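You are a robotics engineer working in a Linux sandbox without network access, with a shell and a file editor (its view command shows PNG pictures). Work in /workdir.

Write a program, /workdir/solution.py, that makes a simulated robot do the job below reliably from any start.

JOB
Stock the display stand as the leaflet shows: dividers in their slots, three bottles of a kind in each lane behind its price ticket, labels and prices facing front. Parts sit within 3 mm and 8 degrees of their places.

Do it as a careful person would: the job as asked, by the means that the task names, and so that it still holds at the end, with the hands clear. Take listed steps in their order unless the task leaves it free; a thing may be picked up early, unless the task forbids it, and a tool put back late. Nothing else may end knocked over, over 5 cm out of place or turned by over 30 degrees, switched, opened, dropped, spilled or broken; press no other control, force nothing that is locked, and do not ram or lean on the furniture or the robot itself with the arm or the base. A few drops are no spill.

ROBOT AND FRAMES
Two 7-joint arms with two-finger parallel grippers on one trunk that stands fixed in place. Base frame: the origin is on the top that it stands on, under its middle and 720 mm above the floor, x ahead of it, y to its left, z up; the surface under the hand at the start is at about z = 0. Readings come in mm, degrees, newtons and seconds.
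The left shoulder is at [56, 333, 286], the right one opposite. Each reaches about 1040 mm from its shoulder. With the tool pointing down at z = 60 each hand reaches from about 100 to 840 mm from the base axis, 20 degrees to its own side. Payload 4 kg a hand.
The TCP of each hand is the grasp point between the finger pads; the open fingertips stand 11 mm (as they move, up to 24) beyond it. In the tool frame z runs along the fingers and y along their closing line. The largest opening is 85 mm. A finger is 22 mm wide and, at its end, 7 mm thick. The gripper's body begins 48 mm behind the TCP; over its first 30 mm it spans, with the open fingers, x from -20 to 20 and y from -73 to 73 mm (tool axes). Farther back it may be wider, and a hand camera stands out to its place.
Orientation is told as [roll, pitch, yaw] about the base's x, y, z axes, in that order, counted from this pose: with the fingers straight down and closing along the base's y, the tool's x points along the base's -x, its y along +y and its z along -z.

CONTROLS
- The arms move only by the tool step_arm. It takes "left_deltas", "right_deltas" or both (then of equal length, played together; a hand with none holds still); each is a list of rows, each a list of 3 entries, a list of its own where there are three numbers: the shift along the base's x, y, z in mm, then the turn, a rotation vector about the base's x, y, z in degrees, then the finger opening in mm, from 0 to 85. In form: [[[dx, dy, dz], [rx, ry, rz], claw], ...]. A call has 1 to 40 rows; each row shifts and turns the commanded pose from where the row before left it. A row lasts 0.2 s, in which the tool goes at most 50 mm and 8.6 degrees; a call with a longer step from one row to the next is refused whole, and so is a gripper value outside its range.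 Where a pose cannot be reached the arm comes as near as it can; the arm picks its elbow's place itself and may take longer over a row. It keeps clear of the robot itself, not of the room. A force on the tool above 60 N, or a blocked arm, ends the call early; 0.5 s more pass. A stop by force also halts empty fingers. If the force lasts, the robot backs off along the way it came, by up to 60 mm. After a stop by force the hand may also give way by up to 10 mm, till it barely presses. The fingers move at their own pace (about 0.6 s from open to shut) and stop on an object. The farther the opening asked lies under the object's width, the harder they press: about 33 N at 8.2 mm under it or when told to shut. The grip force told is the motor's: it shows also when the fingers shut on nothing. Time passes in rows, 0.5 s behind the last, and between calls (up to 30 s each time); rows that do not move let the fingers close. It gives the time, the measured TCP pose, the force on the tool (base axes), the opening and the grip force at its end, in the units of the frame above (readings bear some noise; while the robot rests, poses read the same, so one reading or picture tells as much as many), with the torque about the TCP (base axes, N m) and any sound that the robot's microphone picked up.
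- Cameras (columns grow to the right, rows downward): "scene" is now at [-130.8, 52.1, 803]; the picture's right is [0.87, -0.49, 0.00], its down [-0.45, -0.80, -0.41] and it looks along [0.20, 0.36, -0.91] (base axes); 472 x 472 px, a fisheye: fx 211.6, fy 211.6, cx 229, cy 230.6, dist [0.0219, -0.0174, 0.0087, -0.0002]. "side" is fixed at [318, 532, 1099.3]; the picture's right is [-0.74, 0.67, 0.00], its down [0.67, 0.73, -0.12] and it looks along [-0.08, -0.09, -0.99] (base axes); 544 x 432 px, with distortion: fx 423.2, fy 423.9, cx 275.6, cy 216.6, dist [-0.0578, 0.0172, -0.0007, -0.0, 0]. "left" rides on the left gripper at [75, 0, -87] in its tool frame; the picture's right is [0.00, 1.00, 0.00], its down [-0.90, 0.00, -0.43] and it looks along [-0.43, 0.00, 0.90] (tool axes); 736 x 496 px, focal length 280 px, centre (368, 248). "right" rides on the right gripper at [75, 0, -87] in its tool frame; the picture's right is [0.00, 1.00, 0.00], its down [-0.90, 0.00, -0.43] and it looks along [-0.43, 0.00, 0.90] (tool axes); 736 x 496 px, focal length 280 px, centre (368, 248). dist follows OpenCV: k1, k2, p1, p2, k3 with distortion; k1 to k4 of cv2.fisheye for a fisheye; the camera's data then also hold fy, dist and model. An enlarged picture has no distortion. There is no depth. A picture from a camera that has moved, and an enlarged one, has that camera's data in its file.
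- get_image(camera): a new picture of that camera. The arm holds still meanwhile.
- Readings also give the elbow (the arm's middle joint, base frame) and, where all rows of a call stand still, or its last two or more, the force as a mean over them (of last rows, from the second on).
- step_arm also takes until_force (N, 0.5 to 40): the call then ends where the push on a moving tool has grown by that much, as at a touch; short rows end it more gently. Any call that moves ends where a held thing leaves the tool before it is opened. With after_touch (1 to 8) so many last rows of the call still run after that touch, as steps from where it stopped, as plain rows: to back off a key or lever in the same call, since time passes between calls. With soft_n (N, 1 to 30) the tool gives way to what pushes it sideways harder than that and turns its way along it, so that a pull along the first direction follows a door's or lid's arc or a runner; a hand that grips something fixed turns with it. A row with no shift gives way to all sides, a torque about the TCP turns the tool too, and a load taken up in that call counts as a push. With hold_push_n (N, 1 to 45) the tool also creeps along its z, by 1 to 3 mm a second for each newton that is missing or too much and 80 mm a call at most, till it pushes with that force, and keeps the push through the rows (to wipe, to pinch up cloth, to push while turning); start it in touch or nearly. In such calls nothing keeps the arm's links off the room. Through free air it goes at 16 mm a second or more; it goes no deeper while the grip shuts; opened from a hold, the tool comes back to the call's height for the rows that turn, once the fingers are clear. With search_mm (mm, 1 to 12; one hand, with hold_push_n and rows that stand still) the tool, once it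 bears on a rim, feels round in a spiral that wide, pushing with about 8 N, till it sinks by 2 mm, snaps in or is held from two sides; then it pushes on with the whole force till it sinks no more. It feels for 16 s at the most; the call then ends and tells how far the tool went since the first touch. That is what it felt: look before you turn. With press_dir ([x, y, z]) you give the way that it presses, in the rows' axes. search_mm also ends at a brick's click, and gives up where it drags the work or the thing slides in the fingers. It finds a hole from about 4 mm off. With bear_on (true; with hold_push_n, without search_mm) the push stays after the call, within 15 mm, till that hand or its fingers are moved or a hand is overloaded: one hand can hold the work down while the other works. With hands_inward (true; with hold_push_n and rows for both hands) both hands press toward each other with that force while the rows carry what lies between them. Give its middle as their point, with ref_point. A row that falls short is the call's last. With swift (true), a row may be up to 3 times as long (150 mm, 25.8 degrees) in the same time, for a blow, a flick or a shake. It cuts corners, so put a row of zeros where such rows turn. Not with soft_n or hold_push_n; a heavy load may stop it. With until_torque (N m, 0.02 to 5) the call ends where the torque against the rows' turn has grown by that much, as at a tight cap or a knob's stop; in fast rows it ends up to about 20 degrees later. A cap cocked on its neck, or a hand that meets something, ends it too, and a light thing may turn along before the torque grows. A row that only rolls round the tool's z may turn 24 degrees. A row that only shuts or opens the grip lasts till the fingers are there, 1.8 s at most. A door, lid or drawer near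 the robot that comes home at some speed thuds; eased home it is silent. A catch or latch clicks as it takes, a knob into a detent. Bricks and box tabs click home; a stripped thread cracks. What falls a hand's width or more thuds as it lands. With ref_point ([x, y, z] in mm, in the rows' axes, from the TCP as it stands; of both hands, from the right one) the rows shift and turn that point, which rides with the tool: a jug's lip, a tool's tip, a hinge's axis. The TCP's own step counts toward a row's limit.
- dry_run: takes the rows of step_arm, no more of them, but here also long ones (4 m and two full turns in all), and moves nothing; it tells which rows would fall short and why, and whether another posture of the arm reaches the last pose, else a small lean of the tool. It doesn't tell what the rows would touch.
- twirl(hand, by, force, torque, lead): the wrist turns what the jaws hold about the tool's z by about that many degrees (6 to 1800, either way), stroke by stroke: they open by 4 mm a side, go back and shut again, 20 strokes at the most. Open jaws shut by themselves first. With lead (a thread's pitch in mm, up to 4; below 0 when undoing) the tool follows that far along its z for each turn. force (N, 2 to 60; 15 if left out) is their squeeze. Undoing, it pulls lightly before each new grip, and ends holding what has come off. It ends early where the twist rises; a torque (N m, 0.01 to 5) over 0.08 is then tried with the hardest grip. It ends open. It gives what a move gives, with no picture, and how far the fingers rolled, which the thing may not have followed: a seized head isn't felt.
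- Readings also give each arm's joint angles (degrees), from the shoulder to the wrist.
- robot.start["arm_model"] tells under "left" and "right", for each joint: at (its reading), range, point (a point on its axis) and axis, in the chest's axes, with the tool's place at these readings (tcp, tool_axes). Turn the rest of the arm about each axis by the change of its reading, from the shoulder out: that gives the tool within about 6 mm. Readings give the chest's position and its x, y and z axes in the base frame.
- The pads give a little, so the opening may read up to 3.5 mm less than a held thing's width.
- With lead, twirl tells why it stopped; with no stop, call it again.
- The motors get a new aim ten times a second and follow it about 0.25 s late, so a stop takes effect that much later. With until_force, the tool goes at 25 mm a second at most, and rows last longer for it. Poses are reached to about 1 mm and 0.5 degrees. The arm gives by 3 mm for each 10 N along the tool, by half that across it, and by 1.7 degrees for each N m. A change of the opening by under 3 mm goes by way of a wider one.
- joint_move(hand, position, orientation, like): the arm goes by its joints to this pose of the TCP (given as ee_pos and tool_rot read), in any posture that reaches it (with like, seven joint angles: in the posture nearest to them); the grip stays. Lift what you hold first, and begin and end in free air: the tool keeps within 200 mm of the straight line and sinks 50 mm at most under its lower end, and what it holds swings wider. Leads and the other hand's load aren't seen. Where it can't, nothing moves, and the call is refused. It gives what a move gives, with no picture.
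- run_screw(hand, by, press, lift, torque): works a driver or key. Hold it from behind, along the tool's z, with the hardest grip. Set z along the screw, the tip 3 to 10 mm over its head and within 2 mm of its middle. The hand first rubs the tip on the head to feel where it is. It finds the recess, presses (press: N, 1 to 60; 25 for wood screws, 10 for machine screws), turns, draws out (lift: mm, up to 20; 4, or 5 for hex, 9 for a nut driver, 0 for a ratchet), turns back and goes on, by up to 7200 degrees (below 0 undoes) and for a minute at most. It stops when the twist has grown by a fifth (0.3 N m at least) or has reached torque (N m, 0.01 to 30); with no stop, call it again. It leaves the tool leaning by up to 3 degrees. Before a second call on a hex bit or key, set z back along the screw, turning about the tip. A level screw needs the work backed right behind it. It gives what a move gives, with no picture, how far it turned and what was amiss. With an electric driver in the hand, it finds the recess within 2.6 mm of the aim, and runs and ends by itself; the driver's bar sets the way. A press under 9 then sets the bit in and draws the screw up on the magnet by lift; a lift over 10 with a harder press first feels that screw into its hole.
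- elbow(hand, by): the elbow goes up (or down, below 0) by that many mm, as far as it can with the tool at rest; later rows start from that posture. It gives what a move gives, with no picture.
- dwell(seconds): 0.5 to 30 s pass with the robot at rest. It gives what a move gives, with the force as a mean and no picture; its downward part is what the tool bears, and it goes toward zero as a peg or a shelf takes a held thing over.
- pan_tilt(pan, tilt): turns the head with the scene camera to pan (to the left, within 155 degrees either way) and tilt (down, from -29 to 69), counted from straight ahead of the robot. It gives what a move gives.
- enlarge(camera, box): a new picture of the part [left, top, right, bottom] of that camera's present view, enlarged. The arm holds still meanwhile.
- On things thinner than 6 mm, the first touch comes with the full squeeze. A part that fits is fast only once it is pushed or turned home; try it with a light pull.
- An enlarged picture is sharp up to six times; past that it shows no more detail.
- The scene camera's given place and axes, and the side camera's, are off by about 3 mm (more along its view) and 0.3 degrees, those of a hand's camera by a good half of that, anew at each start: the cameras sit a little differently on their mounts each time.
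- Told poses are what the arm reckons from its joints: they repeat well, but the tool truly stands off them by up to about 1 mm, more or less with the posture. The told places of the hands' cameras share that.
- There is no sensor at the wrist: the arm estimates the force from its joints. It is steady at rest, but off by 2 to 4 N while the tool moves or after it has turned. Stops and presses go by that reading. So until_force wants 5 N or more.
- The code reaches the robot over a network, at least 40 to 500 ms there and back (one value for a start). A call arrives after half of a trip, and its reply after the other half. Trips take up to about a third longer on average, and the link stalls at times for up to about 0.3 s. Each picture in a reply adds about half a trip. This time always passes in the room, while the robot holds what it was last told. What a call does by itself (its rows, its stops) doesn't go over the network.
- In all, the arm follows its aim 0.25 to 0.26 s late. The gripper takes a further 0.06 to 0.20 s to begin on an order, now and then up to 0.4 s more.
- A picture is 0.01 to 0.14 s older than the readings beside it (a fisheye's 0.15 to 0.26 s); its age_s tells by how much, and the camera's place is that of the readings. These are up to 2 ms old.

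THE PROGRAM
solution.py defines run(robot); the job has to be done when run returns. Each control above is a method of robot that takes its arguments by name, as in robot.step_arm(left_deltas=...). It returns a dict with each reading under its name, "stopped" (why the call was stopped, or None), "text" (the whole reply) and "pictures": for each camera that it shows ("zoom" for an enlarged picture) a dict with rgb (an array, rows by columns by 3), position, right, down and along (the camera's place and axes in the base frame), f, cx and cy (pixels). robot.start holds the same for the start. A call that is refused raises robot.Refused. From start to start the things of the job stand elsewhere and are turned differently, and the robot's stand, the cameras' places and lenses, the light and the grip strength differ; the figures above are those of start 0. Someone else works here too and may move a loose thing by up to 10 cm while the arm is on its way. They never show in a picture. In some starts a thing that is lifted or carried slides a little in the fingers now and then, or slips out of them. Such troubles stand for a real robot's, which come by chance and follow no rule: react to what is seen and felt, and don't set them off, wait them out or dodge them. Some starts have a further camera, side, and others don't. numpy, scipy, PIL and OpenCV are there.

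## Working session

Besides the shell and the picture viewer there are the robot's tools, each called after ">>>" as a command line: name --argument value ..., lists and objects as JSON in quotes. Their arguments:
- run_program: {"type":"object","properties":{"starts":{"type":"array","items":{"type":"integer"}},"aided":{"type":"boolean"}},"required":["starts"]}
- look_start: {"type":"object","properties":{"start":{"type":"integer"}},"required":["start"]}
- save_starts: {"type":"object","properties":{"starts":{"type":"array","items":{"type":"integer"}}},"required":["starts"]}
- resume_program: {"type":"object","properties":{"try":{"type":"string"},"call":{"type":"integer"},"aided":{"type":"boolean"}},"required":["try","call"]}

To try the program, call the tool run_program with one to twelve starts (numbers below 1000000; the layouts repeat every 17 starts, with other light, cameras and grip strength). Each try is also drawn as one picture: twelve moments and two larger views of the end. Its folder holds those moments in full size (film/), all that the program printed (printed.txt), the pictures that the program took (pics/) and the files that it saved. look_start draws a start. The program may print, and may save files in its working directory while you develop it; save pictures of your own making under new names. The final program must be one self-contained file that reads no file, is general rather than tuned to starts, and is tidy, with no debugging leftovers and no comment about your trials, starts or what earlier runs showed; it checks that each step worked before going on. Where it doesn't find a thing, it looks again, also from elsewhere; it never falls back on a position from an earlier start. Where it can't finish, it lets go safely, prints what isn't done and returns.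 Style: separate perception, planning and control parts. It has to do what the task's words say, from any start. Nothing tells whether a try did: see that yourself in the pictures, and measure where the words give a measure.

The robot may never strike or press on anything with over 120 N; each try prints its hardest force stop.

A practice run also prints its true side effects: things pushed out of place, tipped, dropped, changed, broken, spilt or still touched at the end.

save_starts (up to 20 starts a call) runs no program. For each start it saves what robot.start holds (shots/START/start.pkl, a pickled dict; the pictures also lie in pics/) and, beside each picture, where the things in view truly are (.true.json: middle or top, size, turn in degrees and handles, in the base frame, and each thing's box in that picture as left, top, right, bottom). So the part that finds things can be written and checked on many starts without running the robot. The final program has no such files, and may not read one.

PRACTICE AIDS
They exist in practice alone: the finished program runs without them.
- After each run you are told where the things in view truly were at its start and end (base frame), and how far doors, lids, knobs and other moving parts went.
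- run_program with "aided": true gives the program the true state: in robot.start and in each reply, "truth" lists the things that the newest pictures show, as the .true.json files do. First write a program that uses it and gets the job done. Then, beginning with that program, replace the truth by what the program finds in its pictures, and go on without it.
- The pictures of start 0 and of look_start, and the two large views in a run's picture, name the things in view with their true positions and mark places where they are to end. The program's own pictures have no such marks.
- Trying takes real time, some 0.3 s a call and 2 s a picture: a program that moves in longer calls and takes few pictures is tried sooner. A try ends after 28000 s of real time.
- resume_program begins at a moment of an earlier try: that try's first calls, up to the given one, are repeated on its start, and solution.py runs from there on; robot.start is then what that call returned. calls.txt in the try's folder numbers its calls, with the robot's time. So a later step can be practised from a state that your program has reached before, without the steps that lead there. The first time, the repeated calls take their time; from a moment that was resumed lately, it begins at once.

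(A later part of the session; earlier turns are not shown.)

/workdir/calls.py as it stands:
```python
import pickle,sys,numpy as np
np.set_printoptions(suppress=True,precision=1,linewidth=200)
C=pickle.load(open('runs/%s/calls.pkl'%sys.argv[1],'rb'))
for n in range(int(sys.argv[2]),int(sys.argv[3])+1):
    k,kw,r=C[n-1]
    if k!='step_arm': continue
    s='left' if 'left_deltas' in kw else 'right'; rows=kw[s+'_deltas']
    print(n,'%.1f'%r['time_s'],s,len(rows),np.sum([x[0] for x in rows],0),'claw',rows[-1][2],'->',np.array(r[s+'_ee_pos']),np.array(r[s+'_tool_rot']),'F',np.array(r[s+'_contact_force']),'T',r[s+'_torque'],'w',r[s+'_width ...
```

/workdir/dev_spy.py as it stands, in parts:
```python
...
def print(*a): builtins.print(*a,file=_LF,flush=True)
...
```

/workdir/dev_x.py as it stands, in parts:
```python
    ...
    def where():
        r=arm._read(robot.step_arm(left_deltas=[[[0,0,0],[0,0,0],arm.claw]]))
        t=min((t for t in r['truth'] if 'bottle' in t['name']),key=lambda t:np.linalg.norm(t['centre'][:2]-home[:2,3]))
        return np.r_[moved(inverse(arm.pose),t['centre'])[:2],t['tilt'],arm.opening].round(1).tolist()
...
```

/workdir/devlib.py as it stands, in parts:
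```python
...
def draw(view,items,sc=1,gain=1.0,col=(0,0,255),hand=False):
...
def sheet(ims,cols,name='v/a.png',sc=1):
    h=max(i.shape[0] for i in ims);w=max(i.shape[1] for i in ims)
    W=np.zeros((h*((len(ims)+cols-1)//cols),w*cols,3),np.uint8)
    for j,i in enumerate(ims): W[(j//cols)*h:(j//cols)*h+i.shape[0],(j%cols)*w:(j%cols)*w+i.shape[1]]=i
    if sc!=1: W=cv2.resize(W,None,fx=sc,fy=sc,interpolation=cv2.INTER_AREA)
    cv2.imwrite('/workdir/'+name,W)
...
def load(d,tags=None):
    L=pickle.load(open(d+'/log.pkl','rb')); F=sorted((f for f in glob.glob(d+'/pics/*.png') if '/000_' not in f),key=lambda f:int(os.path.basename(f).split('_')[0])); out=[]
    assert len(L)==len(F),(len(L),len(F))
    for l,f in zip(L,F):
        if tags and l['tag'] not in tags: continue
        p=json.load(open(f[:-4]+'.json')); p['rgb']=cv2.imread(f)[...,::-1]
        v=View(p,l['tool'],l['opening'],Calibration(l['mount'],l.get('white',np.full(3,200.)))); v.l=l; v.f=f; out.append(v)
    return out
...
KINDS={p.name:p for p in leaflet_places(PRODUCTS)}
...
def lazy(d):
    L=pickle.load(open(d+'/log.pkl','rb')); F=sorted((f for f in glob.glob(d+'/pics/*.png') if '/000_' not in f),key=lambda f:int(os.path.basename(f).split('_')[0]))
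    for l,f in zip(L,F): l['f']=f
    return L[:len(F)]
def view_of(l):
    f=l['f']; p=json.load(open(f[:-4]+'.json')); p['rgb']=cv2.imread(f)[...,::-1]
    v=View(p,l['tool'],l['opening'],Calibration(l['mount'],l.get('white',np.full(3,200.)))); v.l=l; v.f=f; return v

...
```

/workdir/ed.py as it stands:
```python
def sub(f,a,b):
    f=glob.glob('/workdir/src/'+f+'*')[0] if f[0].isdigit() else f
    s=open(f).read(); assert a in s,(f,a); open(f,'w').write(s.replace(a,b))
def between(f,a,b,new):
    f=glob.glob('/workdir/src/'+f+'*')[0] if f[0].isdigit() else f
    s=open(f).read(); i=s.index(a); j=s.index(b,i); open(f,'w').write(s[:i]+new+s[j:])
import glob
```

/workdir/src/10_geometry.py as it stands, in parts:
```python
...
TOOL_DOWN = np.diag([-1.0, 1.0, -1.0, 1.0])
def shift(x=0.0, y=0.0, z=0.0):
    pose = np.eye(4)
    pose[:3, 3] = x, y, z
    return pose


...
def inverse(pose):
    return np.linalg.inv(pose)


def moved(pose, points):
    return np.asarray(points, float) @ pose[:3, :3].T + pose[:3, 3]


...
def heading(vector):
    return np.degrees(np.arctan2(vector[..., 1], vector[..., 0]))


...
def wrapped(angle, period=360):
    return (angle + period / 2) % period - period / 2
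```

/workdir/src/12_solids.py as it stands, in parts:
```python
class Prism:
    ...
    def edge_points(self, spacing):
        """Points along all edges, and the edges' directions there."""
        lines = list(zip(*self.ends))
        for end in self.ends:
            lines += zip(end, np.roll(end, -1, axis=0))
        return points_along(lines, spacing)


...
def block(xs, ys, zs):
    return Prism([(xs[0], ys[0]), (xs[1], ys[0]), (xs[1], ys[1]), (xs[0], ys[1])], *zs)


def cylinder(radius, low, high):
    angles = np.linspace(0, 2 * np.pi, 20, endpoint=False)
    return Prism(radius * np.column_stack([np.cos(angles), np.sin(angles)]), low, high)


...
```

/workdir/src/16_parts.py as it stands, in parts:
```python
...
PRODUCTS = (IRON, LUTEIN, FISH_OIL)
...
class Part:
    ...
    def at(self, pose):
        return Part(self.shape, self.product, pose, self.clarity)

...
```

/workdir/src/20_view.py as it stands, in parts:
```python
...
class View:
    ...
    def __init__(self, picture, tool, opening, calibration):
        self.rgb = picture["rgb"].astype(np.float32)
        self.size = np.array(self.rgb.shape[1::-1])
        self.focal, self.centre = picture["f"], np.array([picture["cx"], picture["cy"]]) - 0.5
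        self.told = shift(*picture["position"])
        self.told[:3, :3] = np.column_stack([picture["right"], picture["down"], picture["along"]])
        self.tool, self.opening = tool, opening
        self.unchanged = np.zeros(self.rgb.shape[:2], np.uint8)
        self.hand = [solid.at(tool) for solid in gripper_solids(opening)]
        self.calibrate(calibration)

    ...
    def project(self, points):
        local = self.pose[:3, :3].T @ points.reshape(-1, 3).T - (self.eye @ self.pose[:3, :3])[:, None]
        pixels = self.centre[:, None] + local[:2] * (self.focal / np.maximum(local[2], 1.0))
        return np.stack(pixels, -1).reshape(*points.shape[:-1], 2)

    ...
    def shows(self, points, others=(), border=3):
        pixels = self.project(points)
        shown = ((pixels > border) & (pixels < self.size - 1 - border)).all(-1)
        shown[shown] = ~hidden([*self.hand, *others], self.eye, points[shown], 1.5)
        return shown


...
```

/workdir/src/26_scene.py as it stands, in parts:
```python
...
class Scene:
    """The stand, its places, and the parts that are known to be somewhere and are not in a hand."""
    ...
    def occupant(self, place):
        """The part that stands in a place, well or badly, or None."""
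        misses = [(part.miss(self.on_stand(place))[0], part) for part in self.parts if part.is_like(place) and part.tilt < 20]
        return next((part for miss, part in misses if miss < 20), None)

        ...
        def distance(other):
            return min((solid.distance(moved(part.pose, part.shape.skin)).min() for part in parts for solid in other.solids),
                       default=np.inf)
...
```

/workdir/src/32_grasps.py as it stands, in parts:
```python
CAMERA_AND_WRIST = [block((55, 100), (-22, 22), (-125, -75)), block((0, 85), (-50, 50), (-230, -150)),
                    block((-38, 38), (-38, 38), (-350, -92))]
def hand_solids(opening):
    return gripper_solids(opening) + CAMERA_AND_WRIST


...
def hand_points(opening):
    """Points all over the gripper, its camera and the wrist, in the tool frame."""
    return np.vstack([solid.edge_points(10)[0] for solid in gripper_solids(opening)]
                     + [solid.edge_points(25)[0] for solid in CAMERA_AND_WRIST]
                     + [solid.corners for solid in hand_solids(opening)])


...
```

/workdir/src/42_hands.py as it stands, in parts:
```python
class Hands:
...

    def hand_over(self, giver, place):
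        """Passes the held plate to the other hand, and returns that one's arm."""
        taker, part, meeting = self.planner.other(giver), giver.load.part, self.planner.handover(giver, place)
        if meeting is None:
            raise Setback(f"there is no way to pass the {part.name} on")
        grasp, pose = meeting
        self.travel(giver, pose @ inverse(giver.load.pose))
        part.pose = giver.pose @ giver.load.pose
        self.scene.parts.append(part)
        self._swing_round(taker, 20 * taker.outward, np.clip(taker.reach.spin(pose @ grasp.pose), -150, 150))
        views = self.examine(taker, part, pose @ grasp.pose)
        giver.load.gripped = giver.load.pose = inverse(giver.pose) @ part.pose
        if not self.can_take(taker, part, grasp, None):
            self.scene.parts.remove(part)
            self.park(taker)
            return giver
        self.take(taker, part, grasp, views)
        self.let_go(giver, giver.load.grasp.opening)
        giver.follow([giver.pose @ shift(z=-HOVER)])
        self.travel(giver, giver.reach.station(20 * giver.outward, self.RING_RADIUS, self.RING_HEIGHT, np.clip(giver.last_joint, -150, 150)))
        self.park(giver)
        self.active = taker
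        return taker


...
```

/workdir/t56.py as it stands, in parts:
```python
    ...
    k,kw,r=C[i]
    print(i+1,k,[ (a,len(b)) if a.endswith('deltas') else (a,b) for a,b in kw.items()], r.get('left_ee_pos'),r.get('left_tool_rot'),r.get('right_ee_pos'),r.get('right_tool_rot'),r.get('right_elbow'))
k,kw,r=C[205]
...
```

```bash
cd /workdir && for r in runs/026_*; do echo "## $r"; grep -A1 "^INSPECT" $r/log.txt | tail -2 | cut -c1-200; grep -c "^==" $r/log.txt; grep "off centre" $r/log.txt | awk '{printf "%s ", $3} END {print ""}'; done; grep -B8 "is not where it was" runs/026_start208/log.txt | cut -c1-200
```

```text
## runs/026_start208
INSPECT [1063 1997s cpu174] True 0.0/0 0.0/0 0.0/0 0.0/0 0.0/0 0.0/0 0.0/0 2.8/1 0.4/0 1.4/0 0.6/2 0.6/1 1.4/0 1.2/1 0.3/2 0.4/0 
   true 1.1/0 0.7/0 0.7/0 1.0/0 0.7/0 0.4/0 0.9/0 3.2/1 - 1.3/0 1.4/0 0.5/0 1.4/1 1.3/1 0.3/2 0.7/3
22
0.1 0.6 3.3 0.6 0.6 0.5 0.0 0.1 0.1 0.6 1.3 0.0 3.6 0.4 
## runs/026_start218
INSPECT [656 1060s cpu88] True 0.0/0 0.0/0 0.0/0 0.0/0 0.0/0 0.0/0 0.0/0 1.8/1 0.9/1 1.5/1 0.6/0 0.2/0 0.9/1 0.5/0 0.8/0 2.3/0 
   true 1.2/0 1.1/0 1.1/0 1.9/0 0.8/0 1.1/1 1.4/0 2.3/0 - 2.2/1 1.2/1 0.6/0 0.8/1 1.1/0 1.9/1 2.5/0
17
0.7 0.3 0.9 1.6 1.0 3.9 0.4 0.3 0.3 1.9 1.2 1.8 1.9 1.4 
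## runs/026_start222
INSPECT [525 743s cpu62] True 0.0/0 0.0/0 0.0/0 0.0/0 0.0/0 0.0/0 0.0/0 1.4/1 1.1/0 1.1/0 0.6/1 0.7/0 1.5/0 0.7/0 1.1/0 0.5/0 
   true 0.3/0 0.9/0 1.1/0 1.3/0 0.7/0 1.0/0 0.7/0 2.1/1 - 1.0/1 0.3/1 1.2/1 1.2/0 0.9/0 1.4/5 1.7/1
16
0.8 1.1 0.4 0.1 0.1 0.2 0.7 0.5 1.1 
## runs/026_start225
INSPECT [796 1451s cpu159] True 0.0/0 0.0/0 0.0/0 0.0/0 0.0/0 0.0/0 0.0/0 0.6/2 0.8/0 1.2/2 1.4/1 0.8/1 1.6/1 - - - 
   true 1.3/0 0.3/0 1.1/0 0.7/0 0.6/0 1.6/0 0.3/0 1.0/0 - 0.5/3 1.4/0 0.5/1 1.3/1 - - -
18
0.7 0.9 0.1 0.7 0.6 0.5 0.6 
## runs/026_start232
INSPECT [528 846s cpu60] True 0.0/0 0.0/0 0.0/0 0.0/0 0.0/0 0.0/0 0.0/0 0.8/1 0.5/0 0.7/0 1.6/1 1.0/1 0.4/1 1.4/0 1.6/0 0.5/0 
   true 0.3/0 0.9/0 1.1/0 1.3/0 0.7/1 0.7/0 1.3/1 1.2/0 - 1.5/1 1.3/0 1.8/3 1.2/2 1.0/2 2.2/2 1.6/1
16
1.3 2.2 0.4 1.0 0.1 0.0 0.1 1.2 0.7 0.2 
## runs/026_start236
INSPECT [593 944s cpu69] True 0.0/0 0.0/0 0.0/0 0.0/0 0.0/0 0.0/0 0.0/0 1.2/1 1.6/0 1.5/1 0.9/0 1.1/0 2.1/1 0.8/1 1.0/0 1.4/0 
   true 1.5/0 1.1/0 1.1/0 0.5/0 1.0/1 1.0/1 2.0/1 0.8/0 - 0.9/0 1.1/0 1.8/0 2.1/0 1.2/1 1.0/1 2.0/0
17
0.2 0.8 1.2 0.0 0.6 0.5 0.1 1.1 0.3 
## runs/026_start243
INSPECT [578 1029s cpu66] True 0.0/0 0.0/0 0.0/0 0.0/0 0.0/0 0.0/0 0.0/0 0.8/2 0.7/0 0.9/2 1.0/2 0.3/2 2.2/1 0.8/1 0.5/0 1.8/0 
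   true 0.3/0 1.4/0 0.9/0 1.7/0 0.7/0 0.7/0 1.0/0 2.0/1 - 2.0/2 0.3/0 0.5/2 3.0/1 1.0/1 1.5/1 2.2/0
17
0.5 4.4 0.4 0.2 1.4 1.2 0.5 0.6 0.5 0.7 1.2 
## runs/026_start255
INSPECT [803 1652s cpu136] True 0.0/0 0.0/0 0.0/0 0.0/0 0.0/0 0.0/0 0.0/0 0.3/1 0.3/0 0.8/2 0.9/0 0.4/1 0.5/2 0.9/0 0.8/0 0.4/0 
   true 0.7/0 0.9/0 1.1/0 1.3/0 0.8/0 1.0/1 0.3/0 1.2/0 0.8/1 1.1/2 1.6/1 - 1.7/2 1.3/0 0.9/0 1.3/1
18
0.5 1.3 0.2 0.6 0.1 0.2 0.3 1.0 0.7 0.7 
   ! 921 ["stopped in row 3 (left hand): the force on the tool changed by as much as was asked; the commanded pose now lies on the row's line"]
   release [921 1745s cpu157] [-0.19 -0.32  2.5 ] [0.5, 1.2, -0.2]
   off centre 1.3 sup 0.53
   can_take True left fish oil bottle [420.  55.  47.] g49 w39/47 lean0 direct twist 16.6
   measure True fish oil bottle 1 [ 0.5  2.5 -0.2] sup 0.79 terr [ 0.5 -0.5 -0.2] yaw 70 tilt 0/0
   label -72.0 14
   can_take True left fish oil bottle [420.  57.  47.] g175 w39/47 lean0 direct twist 16.5
   measure False fish oil bottle 1 [0. 0. 0.] sup 0.21 terr [ -9.5 -54.5  -0.2] yaw -2 tilt 0/0
Setback: the fish oil bottle is not where it was
```

```bash
cd /workdir && for r in 208 218 236 243; do echo "## $r"; grep -E -A1 "^INSPECT" runs/026_start$r/log.txt | grep -v "^--" | awk '{s=""; for(i=NF-8;i<=NF;i++) s=s" "$i; print $1,$2,s}' | grep -v -e "- - - - - - - - -" | cut -c1-200; done
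```

```text
## 208
INSPECT [550  1.4/0 0.5/0 4.7/0 - - - - - -
true 1.1/0  1.5/1 - 3.4/6 - - - - - -
INSPECT [587  1.6/1 0.5/0 1.1/0 - - - - - -
true 1.1/0  1.5/1 - 1.3/0 - - - - - -
INSPECT [676  2.0/1 0.4/0 1.5/0 0.9/0 0.9/0 1.1/0 - - -
true 1.1/0  1.5/1 - 1.3/0 1.4/0 0.5/0 1.4/1 - - -
INSPECT [796  2.1/1 0.4/0 1.6/0 0.9/2 0.7/1 1.2/1 1.5/0 0.3/0 -
true 1.1/0  1.5/1 - 1.3/0 1.4/0 0.5/0 1.4/1 1.3/1 0.3/2 -
INSPECT [896  1.4/1 0.5/0 1.0/0 0.6/2 0.8/1 1.5/0 1.0/1 0.4/2 -
true 1.1/0  1.5/1 - 1.3/0 1.4/0 0.5/0 1.4/1 1.3/1 0.3/2 -
INSPECT [981  2.8/1 0.4/0 1.6/0 0.8/2 0.7/1 1.3/1 1.2/2 0.3/2 -
true 1.1/0  3.2/1 - 1.3/0 1.4/0 0.5/0 1.4/1 1.3/1 0.3/2 -
INSPECT [1021  2.2/1 0.7/0 1.2/0 0.5/2 0.6/1 1.4/0 1.0/1 0.4/4 2.3/0
true 1.1/0  3.2/1 - 1.3/0 1.4/0 0.5/0 1.4/1 1.3/1 0.3/2 2.8/1
INSPECT [1063  2.8/1 0.4/0 1.4/0 0.6/2 0.6/1 1.4/0 1.2/1 0.3/2 0.4/0
true 1.1/0  3.2/1 - 1.3/0 1.4/0 0.5/0 1.4/1 1.3/1 0.3/2 0.7/3
## 218
INSPECT [455  1.8/0 0.2/0 1.4/0 - - - - - -
true 1.2/0  2.3/0 - 2.1/1 - - - - - -
INSPECT [551  1.8/1 0.3/1 1.7/1 0.7/0 0.7/0 1.0/0 - - -
true 1.2/0  2.3/0 - 2.2/1 1.2/1 0.6/0 0.8/1 - - -
INSPECT [656  1.8/1 0.9/1 1.5/1 0.6/0 0.2/0 0.9/1 0.5/0 0.8/0 2.3/0
true 1.2/0  2.3/0 - 2.2/1 1.2/1 0.6/0 0.8/1 1.1/0 1.9/1 2.5/0
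## 236
INSPECT [358  0.4/0 0.8/0 0.6/0 - - - - - -
true 1.5/0  0.8/0 - 0.1/0 - - - - - -
INSPECT [448  1.2/1 1.8/0 1.5/1 0.9/0 1.3/0 2.0/0 - - -
true 1.5/0  0.8/0 - 0.9/0 1.1/0 1.8/0 2.1/0 - - -
INSPECT [554  0.8/1 1.5/0 1.5/1 0.6/0 1.1/0 1.9/1 1.0/0 1.1/0 -
true 1.5/0  0.8/0 - 0.9/0 1.1/0 1.8/0 2.1/0 1.2/1 1.0/1 -
INSPECT [593  1.2/1 1.6/0 1.5/1 0.9/0 1.1/0 2.1/1 0.8/1 1.0/0 1.4/0
true 1.5/0  0.8/0 - 0.9/0 1.1/0 1.8/0 2.1/0 1.2/1 1.0/1 2.0/0
## 243
INSPECT [357  1.1/0 1.1/0 1.4/0 - - - - - -
true 0.3/0  2.0/1 - 2.0/2 - - - - - -
INSPECT [447  1.1/2 1.0/0 1.3/2 0.9/0 0.5/0 1.4/0 - - -
true 0.3/0  2.0/1 - 2.0/2 0.3/0 0.5/2 1.0/1 - - -
INSPECT [539  1.0/2 1.1/0 1.2/2 1.0/2 0.2/2 1.9/1 0.8/0 0.6/0 2.4/0
true 0.3/0  2.0/1 - 2.0/2 0.3/0 0.5/2 3.0/1 1.0/1 1.5/1 3.1/1
INSPECT [578  0.8/2 0.7/0 0.9/2 1.0/2 0.3/2 2.2/1 0.8/1 0.5/0 1.8/0
true 0.3/0  2.0/1 - 2.0/2 0.3/0 0.5/2 3.0/1 1.0/1 1.5/1 2.2/0
```

```bash
cd /workdir && cat t22.py; M=1.5 python3 t22.py runs/026_* 2>&1 | cut -c1-200 | head -60
```

```text
exec(open('devlib.py').read())
import re
R=[]
for d in sys.argv[1:]:
    L=lazy(d); C=pickle.load(open(d+'/calls.pkl','rb'))
    G=[list(g) for k,g in itertools.groupby(L,key=lambda l:l['tag']) if k.endswith('inspect')]
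    rel=[]
    for line in open(d+'/log.txt'):
        if line.startswith('=='): k=int(line.split()[-1])
        m=re.match(r'   release \[(\d+) .*?\] \[(.*?)\] \[(.*)\]',line)
        if m and k>=7: rel.append((int(m[1]),k,np.array(m[2].split(),float),m[3]))
    for g in G:
        new=[r for r in rel if r[0]<g[0]['n']]; rel=rel[len(new):]
        if not new or len(g)<4: continue
        sc=Scene(g[-1]['stand'],PRODUCTS); sc.parts=[KINDS[n].at(p) for n,p in g[-1]['parts']]
        for n,k,off,F in {r[1]:r for r in new}.values():
            p=sc.occupant(sc.places[k])
            if not p: continue
            l=[l for l in L if l['n']<n][-1]; s=l['side']
            e=moved(inverse(sc.stand),p.middle)-sc.places[k].middle
            Rt=(inverse(l['tool'])@sc.stand)[:3,:3]; dd=Rt@((e-off)*[1,1,0]); R.append(np.r_[off,e,dd])
            if np.linalg.norm(dd)>float(os.environ.get('M',0)): print(d[14:],k,s[0],n,'off',off.round(1),'seen',e[:2].round(1),'diff(tool)',dd[:2].round(1),'F',F,'w',C[n-1][2][s+'_width'],C[n][2][s+'_width'],'T' if C[n-1][2]['stopped'] else '')
R=np.array(R); print(len(R),R.mean(0),R.std(0))
208 9 l 531 off [-0.  -0.   0.3] seen [-0.2 -4.7] diff(tool) [ 4.6 -1. ] F -0.8, -1.9, -0.1 w 39.9 40.9 
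218 15 r 632 off [-0.4  0.2 -0.6] seen [1.9 1.1] diff(tool) [2.3 1. ] F 1.3, -0.2, 3.5 w 39.6 40.8 
236 12 r 434 off [0.1 0.2 0.3] seen [-2.  -0.3] diff(tool) [-1.8 -1.2] F -0.5, -1.1, 2.8 w 39.6 41.2 
243 15 l 525 off [1.3 0.1 0.2] seen [1.3 2. ] diff(tool) [1.6 0. ] F -0.4, -0.1, 3.6 w 40.0 41.2 
72 [ 0.02  0.14  0.31  0.08  0.28  0.03  0.01 -0.1  -0.04] [0.53 0.48 0.67 0.79 0.86 0.18 0.86 0.51 0.13]
```

```bash
cd /workdir && cat > t59.py <<'E'
# history of the true places of bottles in the stand
import pickle,sys,numpy as np
for d in sys.argv[1:]:
    L=pickle.load(open(d+'/log.pkl','rb')); H=[]
    for l in L:
        for t in l['truth'] or []:
            if 'bottle' in t['name'] and abs(t['foot_top_z'][0]-14)<1.1 or 'stand' in t['name']:
                c=t['centre'][:2]+[t['yaw']]
                h=next((h for h in H if h[0]==t['name'] and np.hypot(*np.subtract(h[1][-1][1][:2],c[:2]))<15),None)
                if h is None: H.append((t['name'],[(l['n'],c)]))
                elif h[1][-1][1]!=c: h[1].append((l['n'],c))
    print(d)
    for n,h in H:
        if len(h)>1: print('  ',n[7:12],' '.join('%d:(%.0f %.0f %.0f)'%(k,*c) for k,c in h))
E
python3 t59.py runs/026_*
```

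```text
runs/026_start208
    stan 1:(304 -137 -87) 89:(305 -136 -87) 95:(306 -136 -88)
   iron  485:(362 -67 -87) 925:(362 -69 -87)
   fish  535:(367 -206 -88) 540:(365 -202 -82) 577:(369 -203 -88)
   fish  1011:(258 -205 -87) 1048:(254 -210 -90) 1053:(256 -206 -91)
runs/026_start218
   fish  445:(367 -105 -83) 541:(367 -106 -83)
   iron  481:(295 24 -83) 486:(295 23 -83)
   lutei 511:(303 -49 -84) 516:(302 -44 -84)
   lutei 606:(250 -50 -83) 611:(251 -49 -83)
runs/026_start222
runs/026_start225
    stan 1:(304 -137 -87) 131:(305 -137 -87)
runs/026_start232
runs/026_start236
   fish  348:(395 -121 -90) 438:(396 -121 -90)
runs/026_start243
   fish  437:(296 101 -90) 529:(298 102 -90)
   fish  529:(242 98 -88) 568:(241 98 -89)
runs/026_start255
```

```bash
cd /workdir && python3 calls.py 026_start208 917 927; cat > /tmp/q.py <<'E'
exec(open('devlib.py').read())
d='runs/026_start208'; L=lazy(d)
for l in L:
    if 895<l['n']<930:
        t=[t for t in l['truth'] if 'iron' in t['name'] and abs(t['centre'][0]-362)<5]
        sc=Scene(l['stand'],PRODUCTS); sc.parts=[KINDS[n].at(p) for n,p in l['parts']]
        b=sc.occupant(sc.places[7]); P=moved(l['tool'],hand_points(round(l['opening'])))
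        dist=np.min([s.distance(P) for s in b.solids],axis=0)
        print(l['n'],l['tag'],t and t[0]['centre'],dist.min().round(1),hand_points(round(l['opening']))[dist.argmin()], moved(inverse(l['tool']),moved(b.pose,Z*113)))
E
python3 /tmp/q.py
```

```text
919 1740.0 left 18 [ -47.6 -154.3   57.1] claw 0.0 -> [414.9  48.  120.8] [   0.2   44.9 -119.8] F [ 1.  -0.9  0.1] T [0.19, -0.13, -0.3] w 39.9 
920 1743.5 left 14 [ -0.6  -0.5 -27.7] claw 0.0 -> [415.   48.7  97.6] [   0.2   44.6 -119.8] F [0.3 0.6 1.9] T [-0.07, 0.28, 0.11] w 39.9 row 14 
921 1744.9 left 3 [-0.7 -1.2 -4.5] claw 0.0 -> [415.   47.8  97.6] [  -0.2   44.8 -120.1] F [ 0.5  1.2 -0.2] T [-0.38, 0.05, -0.01] w 39.9 row 3 (
922 1746.3 left 1 [0. 0. 0.] claw 41.1 -> [414.1  47.9  98.2] [  -0.2   45.2 -120. ] F [1.6 0.9 0.2] T [-0.14, 0.02, 0.05] w 40.9 
923 1747.8 left 1 [0. 0. 0.] claw 44.199999999999996 -> [414.2  48.1  97.7] [  -0.2   44.9 -119.9] F [1.9 1.3 0. ] T [-0.15, 0.04, 0.1] w 44.1 
924 1749.2 left 1 [0. 0. 0.] claw 47.0 -> [414.1  48.   97.9] [  -0.2   45.  -120. ] F [1.5 1.  0.2] T [-0.22, -0.17, 0.19] w 46.9 
926 1751.1 left 4 [-15.8 -27.6  31.8] claw 47.0 -> [398.8  20.4 130.5] [  -0.2   45.3 -120. ] F [ 1.9  1.4 -1.3] T [-0.05, 0.08, 0.09] w 46.9 
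896 survey/inspect [362.0, -67.0, 71.0] 145.6 [-11.    42.5   11.08] [-148.28   45.28  136.42]
897 survey/inspect [362.0, -67.0, 71.0] 145.5 [-11.    42.5   11.08] [-148.1    46.    136.68]
898 survey/inspect [362.0, -67.0, 71.0] 145.5 [-11.    42.5   11.08] [-148.1    46.    136.68]
899 survey/inspect [362.0, -67.0, 71.0] 145.5 [-11.    42.5   11.08] [-148.1    46.    136.68]
905 examine [362.0, -67.0, 71.0] 251.9 [-18.    73.5  -36.92] [-223.1   205.04  125.18]
908 examine [362.0, -67.0, 71.0] 65.0 [ 11.    57.   -14.92] [105.01  93.58  16.  ]
912 take [362.0, -67.0, 71.0] 267.2 [-11.   -30.5   18.78] [-263.81   -6.51  183.87]
917 set_down/_check_load [362.0, -67.0, 71.0] 233.8 [-11.   -25.63  22.59] [-247.64   -7.76  156.43]
925 set_down [362.0, -69.0, 70.0] 10.3 [-38.    9.5 -92. ] [ -67.82   11.18 -108.93]
```

```bash
cd /workdir && cat > t60.py <<'E'
# the other hand as seen in handover pictures, with the model
exec(open('devlib.py').read())
IMS=[]
for d in sys.argv[1:]:
    L=lazy(d); C=pickle.load(open(d+'/calls.pkl','rb'))
    for l in L:
        if 'hand_over' not in l['tag']: continue
        o='left' if l['side']=='right' else 'right'
        r=next(c[2] for c in C[:l['n']][::-1] if o+'_ee_pos' in c[2])
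        T=shift(*r[o+'_ee_pos']); T[:3,:3]=Rotation.from_euler('xyz',r[o+'_tool_rot'],degrees=True).as_matrix(); T=T@TOOL_DOWN
        v=view_of(l); e=moved(inverse(T),v.eye)
        if abs(e[0])>0.5*abs(e[1]) or not v.shows(moved(T,np.array([[-40,0,-160.]]))).all(): continue
        im=draw(v,[],2,1.5)
        for s in hand_solids(r[o+'_width']):
            for u in (v.project(moved(T,s.edge_points(3)[0]))+.5)*2:
                if abs(u).max()<5000: cv2.circle(im,tuple(map(int,u)),1,(0,0,255),-1)
        c=(v.project(moved(T,(0,0,-100)))+.5)*2
        IMS.append(cv2.getRectSubPix(im,(700,700),tuple(map(float,c)))); print(d,l['n'],l['tag'],e)
sheet(IMS[:4],2)
E
python3 t60.py runs/026_start{208,218,225,255}
```

```text
Traceback (most recent call last):
  File "/workdir/t60.py", line 19, in <module>
    sheet(IMS[:4],2)
    ~~~~~^^^^^^^^^^^
  File "<string>", line 15, in sheet
ValueError: max() iterable argument is empty
```

```bash
cd /workdir && sed -i 's/if abs(e\[0\])>0.5\*abs(e\[1\]) or not v.shows(moved(T,np.array(\[\[-40,0,-160.\]\]))).all(): continue/if abs(e[0])>1.0*abs(e[1]) or not v.shows(moved(T,np.array([[-40,0,-120.]]))).all(): continue/' t60.py && python3 t60.py runs/026_start{208,218,225,255} runs/019_start{102,106,116,16} runs/023_start{208,220,227,245,222}
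```

```text
runs/026_start208 249 hand_over/take [-135.09  151.92   13.86]
runs/023_start245 248 hand_over/take [-147.81 -150.97   11.2 ]
```

View /workdir/v/a.png

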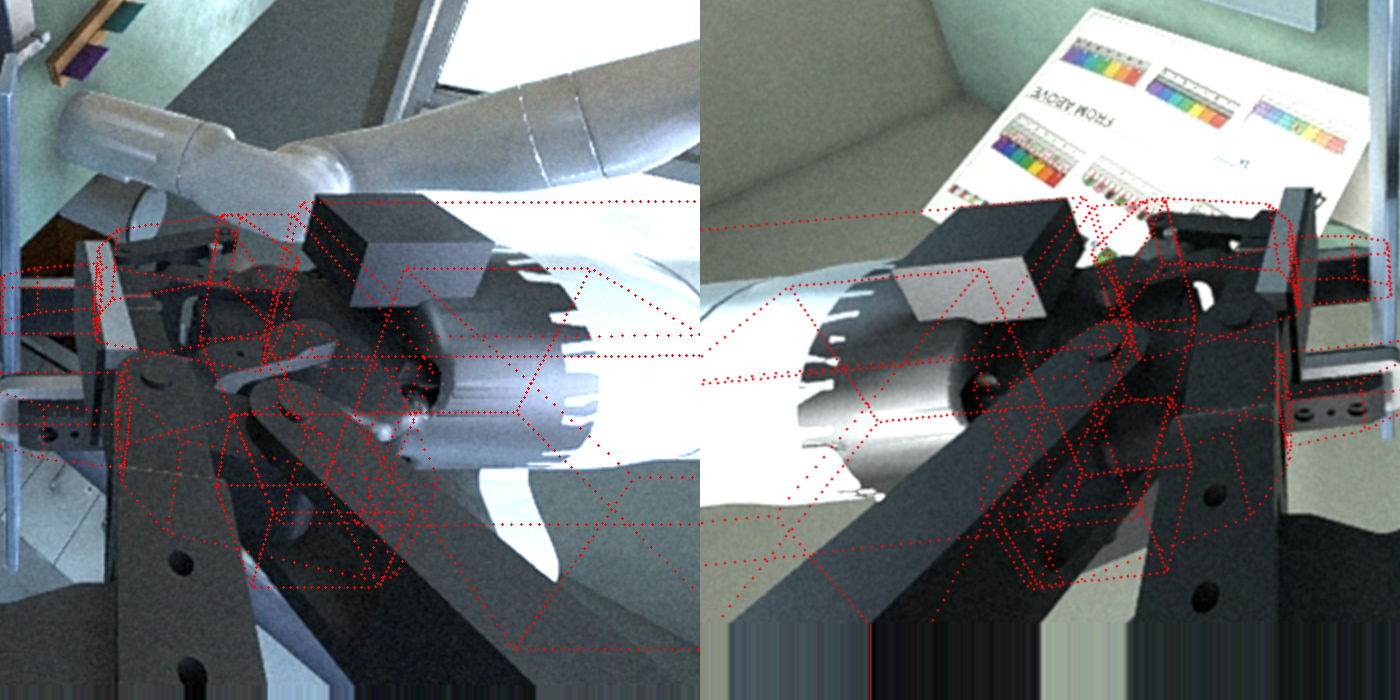

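```bash
cd /workdir && cat > t61.py <<'E'
exec(open('devlib.py').read())
from scipy.optimize import least_squares
def get(d,n):
    L=lazy(d); C=pickle.load(open(d+'/calls.pkl','rb')); l=next(l for l in L if l['n']==n)
    o='left' if l['side']=='right' else 'right'
    r=next(c[2] for c in C[:l['n']][::-1] if o+'_ee_pos' in c[2])
    T=shift(*r[o+'_ee_pos']); T[:3,:3]=Rotation.from_euler('xyz',r[o+'_tool_rot'],degrees=True).as_matrix(); T=T@TOOL_DOWN
    v=view_of(l); c=(v.project(moved(T,(0,0,-100)))+.5)*2
    print(o)
    return lambda p:(v.project(moved(T,np.array(p,float)))+.5)*2-c+349.5
A=get('runs/026_start208',249); B=get('runs/023_start245',248)
def res(q):
    x,y0,y1,z0,z1=q
    return np.r_[(A([(x,y0,z0),(x,y0,z1),(x,y1,z1),(x,y1,z0)])-[(316,195),(430,195),(494,241),(367,242)]).ravel(),(B([(x,y1,z1),(x,y1,z0),(x,y0,z0),(x,y0,z1)])-[(265,205),(368,198),(322,258),(194,267)]).ravel()]
s=least_squares(res,[-55,-15,15,-85,-120]); print(s.x,s.fun)
x,y0,y1,z0,z1=s.x
for xi in (-30,-35,-40): print(xi,A([(xi,y1,z1),(xi,y1,z0)]).ravel())
E
python3 t61.py; ls runs/026_start208/film | head -30
```

```text
right
right
[ -52.11  -16.03   14.88  -84.5  -120.28] [ 0.87  0.31 -6.   -0.04  0.3   1.88  1.43  1.28 -5.83  1.09  0.54 -1.36  1.32 -2.84  0.34 -0.25]
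-30 [467.7  305.95 348.99 306.31]
-35 [473.45 292.32 353.19 292.69]
-40 [479.35 278.33 357.5  278.7 ]
00_0s.png
01_54s.png
02_98s.png
03_187s.png
04_294s.png
05_477s.png
06_663s.png
07_912s.png
08_1123s.png
09_1390s.png
10_1636s.png
11_2010s.png
```

```bash
cd /workdir && sed -n 1,100p src/12_solids.py; grep -n "CAMERA_AND_WRIST\|hand_solids\|gripper_solids" src/*.py
```

```text
class Prism:
    """A convex solid: an anticlockwise outline in the xy plane of a pose, drawn out along its z."""

    def __init__(self, outline, low, high, pose=np.eye(4)):
        self.outline, self.low, self.high, self.pose = np.array(outline, float), low, high, pose
        sides = np.roll(self.outline, -1, axis=0) - self.outline
        normals = unit(np.column_stack([sides[:, 1], -sides[:, 0], np.zeros(len(sides))]))
        self.normals = np.vstack([normals, Z, -Z]) @ pose[:3, :3].T
        self.offsets = np.r_[dot(normals[:, :2], self.outline), high, -low] + self.normals @ pose[:3, 3]
        self.ends = [moved(pose, np.column_stack([self.outline, np.full(len(sides), z)])) for z in (low, high)]
        self.corners = np.vstack(self.ends)
        self.middle = self.corners.mean(0)
        self.radius = np.linalg.norm(self.corners - self.middle, axis=1).max()

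    def at(self, pose):
        return Prism(self.outline, self.low, self.high, pose @ self.pose)

    def distance(self, points):
        """A lower bound of the distance to the solid; below 0 inside it."""
        return (points @ self.normals.T - self.offsets).max(-1)

    def hides(self, eye, points, margin=0.0):
        """Whether the solid, grown by a margin, stands between the eye and each point."""
        room = self.offsets + margin - self.normals @ eye
        rate = (points - eye) @ self.normals.T + 1e-9
        enter = np.where(rate < 0, room / rate, 0).max(-1)
        leave = np.where(rate > 0, room / rate, 1).min(-1)
        return np.maximum(enter, 0) < np.minimum(leave, 1)

    def outline_points(self):
        return np.vstack([self.ends[0] + share * (self.ends[1] - self.ends[0]) for share in np.linspace(0, 1, 12)])

    def edge_points(self, spacing):
        """Points along all edges, and the edges' directions there."""
        lines = list(zip(*self.ends))
        for end in self.ends:
            lines += zip(end, np.roll(end, -1, axis=0))
        return points_along(lines, spacing)


def points_along(lines, spacing):
    points, directions = [], []
    for start, stop in np.asarray(lines, float):
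        count = int(np.linalg.norm(stop - start) / spacing + 1.37)
        points.append(start + np.outer((np.arange(count) + 0.5) / count, stop - start))
        directions.append(np.tile(unit(stop - start), (count, 1)))
    return np.vstack(points), np.vstack(directions)


def block(xs, ys, zs):
    return Prism([(xs[0], ys[0]), (xs[1], ys[0]), (xs[1], ys[1]), (xs[0], ys[1])], *zs)


def cylinder(radius, low, high):
    angles = np.linspace(0, 2 * np.pi, 20, endpoint=False)
    return Prism(radius * np.column_stack([np.cos(angles), np.sin(angles)]), low, high)


def along_x(outline_yz, xs):
    return Prism(outline_yz, *xs, turn(unit(X + Y + Z) * 120))


def along_y(outline_xz, ys):
    return Prism(outline_xz, -ys[1], -ys[0], turn(X * 90))


def bevelled(start, stop, low, high, bevel, at_start=True, at_stop=True):
    """The outline of a rectangle whose upper corners are cut off by a bevel (width, depth)."""
    width, depth = bevel
    last = [(stop, high - depth), (stop - width, high)] if at_stop else [(stop, high)]
    first = [(start + width, high), (start, high - depth)] if at_start else [(start, high)]
    return [(start, low), (stop, low)] + last + first


def hidden(solids, eye, points, margin=0.0):
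    """Whether any of the solids stands between the eye and each point."""
    result, rays = np.zeros(len(points), bool), unit(points - eye)
    for solid in solids:
        towards = solid.middle - eye
        near = towards @ towards - (rays @ towards) ** 2 < (solid.radius + 3) ** 2
        if near.any():
            result[near] |= solid.hides(eye, points[near], margin)
    return result


class Shape:
    """A rigid thing made of prisms, with the edges that a camera can see of it."""

    def __init__(self, solids, spacing=3.0, lowest_edge=-np.inf):
        self.solids = solids
        self.corners = np.vstack([solid.corners for solid in solids])
        edges = []
        for solid in solids:
            points, directions = solid.edge_points(spacing)
            free = points[:, 2] > lowest_edge
            for other in solids:
                free &= (other is solid) | (other.distance(points) > 0.2)
            edges.append(np.hstack([points, directions])[free])
        self._edges = np.vstack(edges)
src/14_gripper.py:12:def gripper_solids(opening):
src/20_view.py:50:        self.hand = [solid.at(tool) for solid in gripper_solids(opening)]
src/30_kinematics.py:86:        return ((pixels > 8) & (pixels < self.size - 8)).all(1) & ~hidden(gripper_solids(WIDE_OPEN), CAMERA, points, 3)
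src/32_grasps.py:1:CAMERA_AND_WRIST = [block((55, 100), (-22, 22), (-125, -75)), block((0, 85), (-50, 50), (-230, -150)),
src/32_grasps.py:5:def hand_solids(opening):
src/32_grasps.py:6:    return gripper_solids(opening) + CAMERA_AND_WRIST
src/32_grasps.py:12:    return np.vstack([solid.edge_points(10)[0] for solid in gripper_solids(opening)]
src/32_grasps.py:13:                     + [solid.edge_points(25)[0] for solid in CAMERA_AND_WRIST]
src/32_grasps.py:14:                     + [solid.corners for solid in hand_solids(opening)])
src/32_grasps.py:135:            solids = hand_solids(giver.width) + gripper_solids(giver.opening)
src/34_planner.py:30:        offering = [solid.at(other.pose) for solid in hand_solids(other.opening)] if other.load else []
```

```bash
cd /workdir && cat > /tmp/e.py <<'E'
exec(open('ed.py').read())
sub('12','''def cylinder(radius, low, high):
    angles = np.linspace(0, 2 * np.pi, 20, endpoint=False)''','''def cylinder(radius, low, high, sides=20):
    angles = np.linspace(0, 2 * np.pi, sides, endpoint=False)''')
sub('32','''CAMERA_AND_WRIST = [block((55, 100), (-22, 22), (-125, -75)), block((0, 85), (-50, 50), (-230, -150)),
                    block((-38, 38), (-38, 38), (-350, -92))]''','''CAMERA_AND_WRIST = [block((55, 100), (-22, 22), (-125, -75)), block((0, 85), (-50, 50), (-230, -150)),
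                    block((-54, -30), (-17, 17), (-123, -83)), cylinder(42, -350, -92, 8)]''')
E
python3 /tmp/e.py; cat > t62.py <<'E'
exec(open('devlib.py').read())
O=[]
for f in sorted(glob.glob('shots/*/start.pkl')):
    r=pickle.load(open(f,'rb'))
    for cam,p in r['pictures'].items():
        for o in ('left','right'):
            if cam==o: continue
            T=shift(*r[o+'_ee_pos']); T[:3,:3]=Rotation.from_euler('xyz',r[o+'_tool_rot'],degrees=True).as_matrix(); T=T@TOOL_DOWN
            def proj(P,p=p):
                L=(P-p['position'])@np.array([p['right'],p['down'],p['along']]).T
                K=np.array([[p['f'],0,p['cx']],[0,p.get('fy',p['f']),p['cy']],[0,0,1.]]); D=np.array(p.get('dist',[0,0,0,0]),float)
                if 'fish' in str(p.get('model')): u=cv2.fisheye.projectPoints(L[None],np.zeros(3),np.zeros(3),K,D)[0].reshape(-1,2)
                else: u=cv2.projectPoints(L,np.zeros(3),np.zeros(3),K,D)[0].reshape(-1,2)
                return np.where(L[:,2:]>0,u,-999)
            u=proj(moved(T,np.array([[0,0,0],[0,0,-250.]])))
            e=moved(inverse(T),np.array(p['position']))-(0,0,-120)
            if (u>0).all() and (u<p['rgb'].shape[1::-1]).all(): O.append((np.linalg.norm(u[0]-u[1]),f,cam,o,e,T,proj,p))
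IMS=[]
for az in range(0,360,60):
    c=[x for x in O if abs(wrapped(heading(x[4])-az))<30]
    if not c: continue
    s,f,cam,o,e,T,proj,p=max(c,key=lambda x:x[0]); print(s,f,cam,o,e); k=int(300/s)
    im=cv2.resize(p['rgb'][...,::-1],None,fx=k,fy=k,interpolation=cv2.INTER_CUBIC)
    for sol in CAMERA_AND_WRIST:
        for u in (proj(moved(T,sol.edge_points(6)[0]))+.5)*k: cv2.circle(im,tuple(map(int,u)),1,(0,0,255),-1)
    IMS.append(cv2.getRectSubPix(im,(480,480),tuple(map(float,(proj(moved(T,np.array([[0,0,-150.]])))[0]+.5)*k))))
sheet(IMS,3)
E
python3 t62.py
```

```text
107.8325022608626 shots/200/start.pkl side right [ 449.5 -103.9 -602.4]
205.20248863654712 shots/222/start.pkl side left [ 171.47  439.6  -323.2 ]
80.3635064396899 shots/228/start.pkl side right [-210.67  609.64 -923.3 ]
107.69125546474393 shots/241/start.pkl side left [-246.3 -334.5 -622.7]
88.47174942602756 shots/237/start.pkl side left [  35.09 -398.04 -587.9 ]
```

View /workdir/v/a.png

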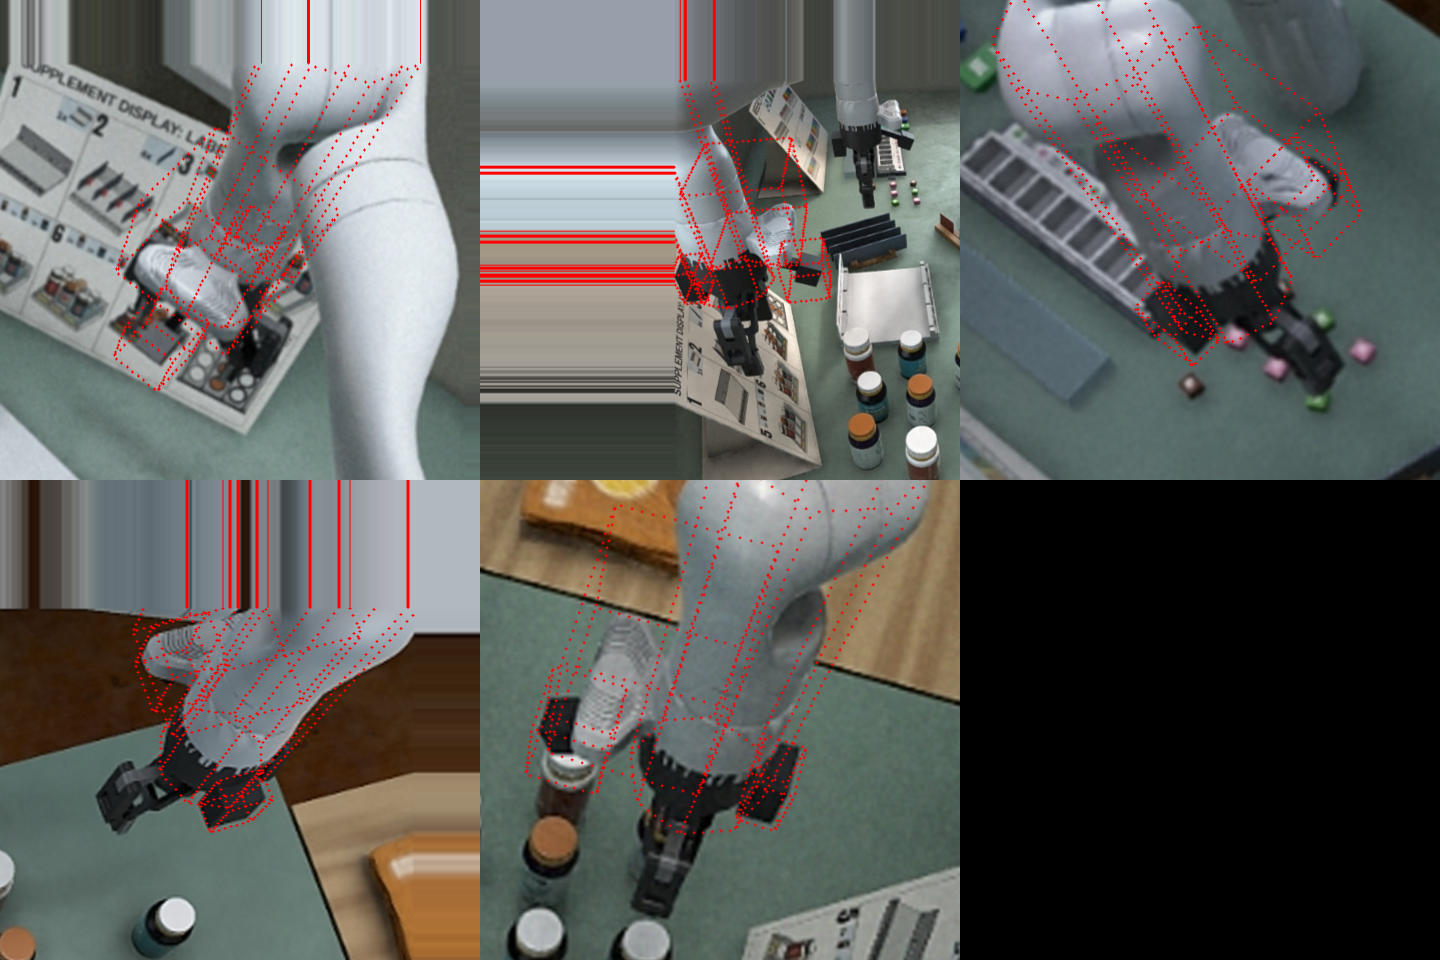

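```bash
cd /workdir && cat > /tmp/e.py <<'E'
exec(open('ed.py').read())
sub('32','''block((0, 85), (-50, 50), (-230, -150)),''','''block((35, 80), (-48, 48), (-180, -110)),''')
sub('32','''cylinder(42, -350, -92, 8)''','''cylinder(45, -350, -92, 8)''')
E
python3 /tmp/e.py; sed -i 's/k=int(300\/s)/k=int(560\/s)/; s/\[\[0,0,-150.\]\]/[[20,0,-120.]]/' t62.py; python3 t62.py >/dev/null
```

```text
(no output)
```

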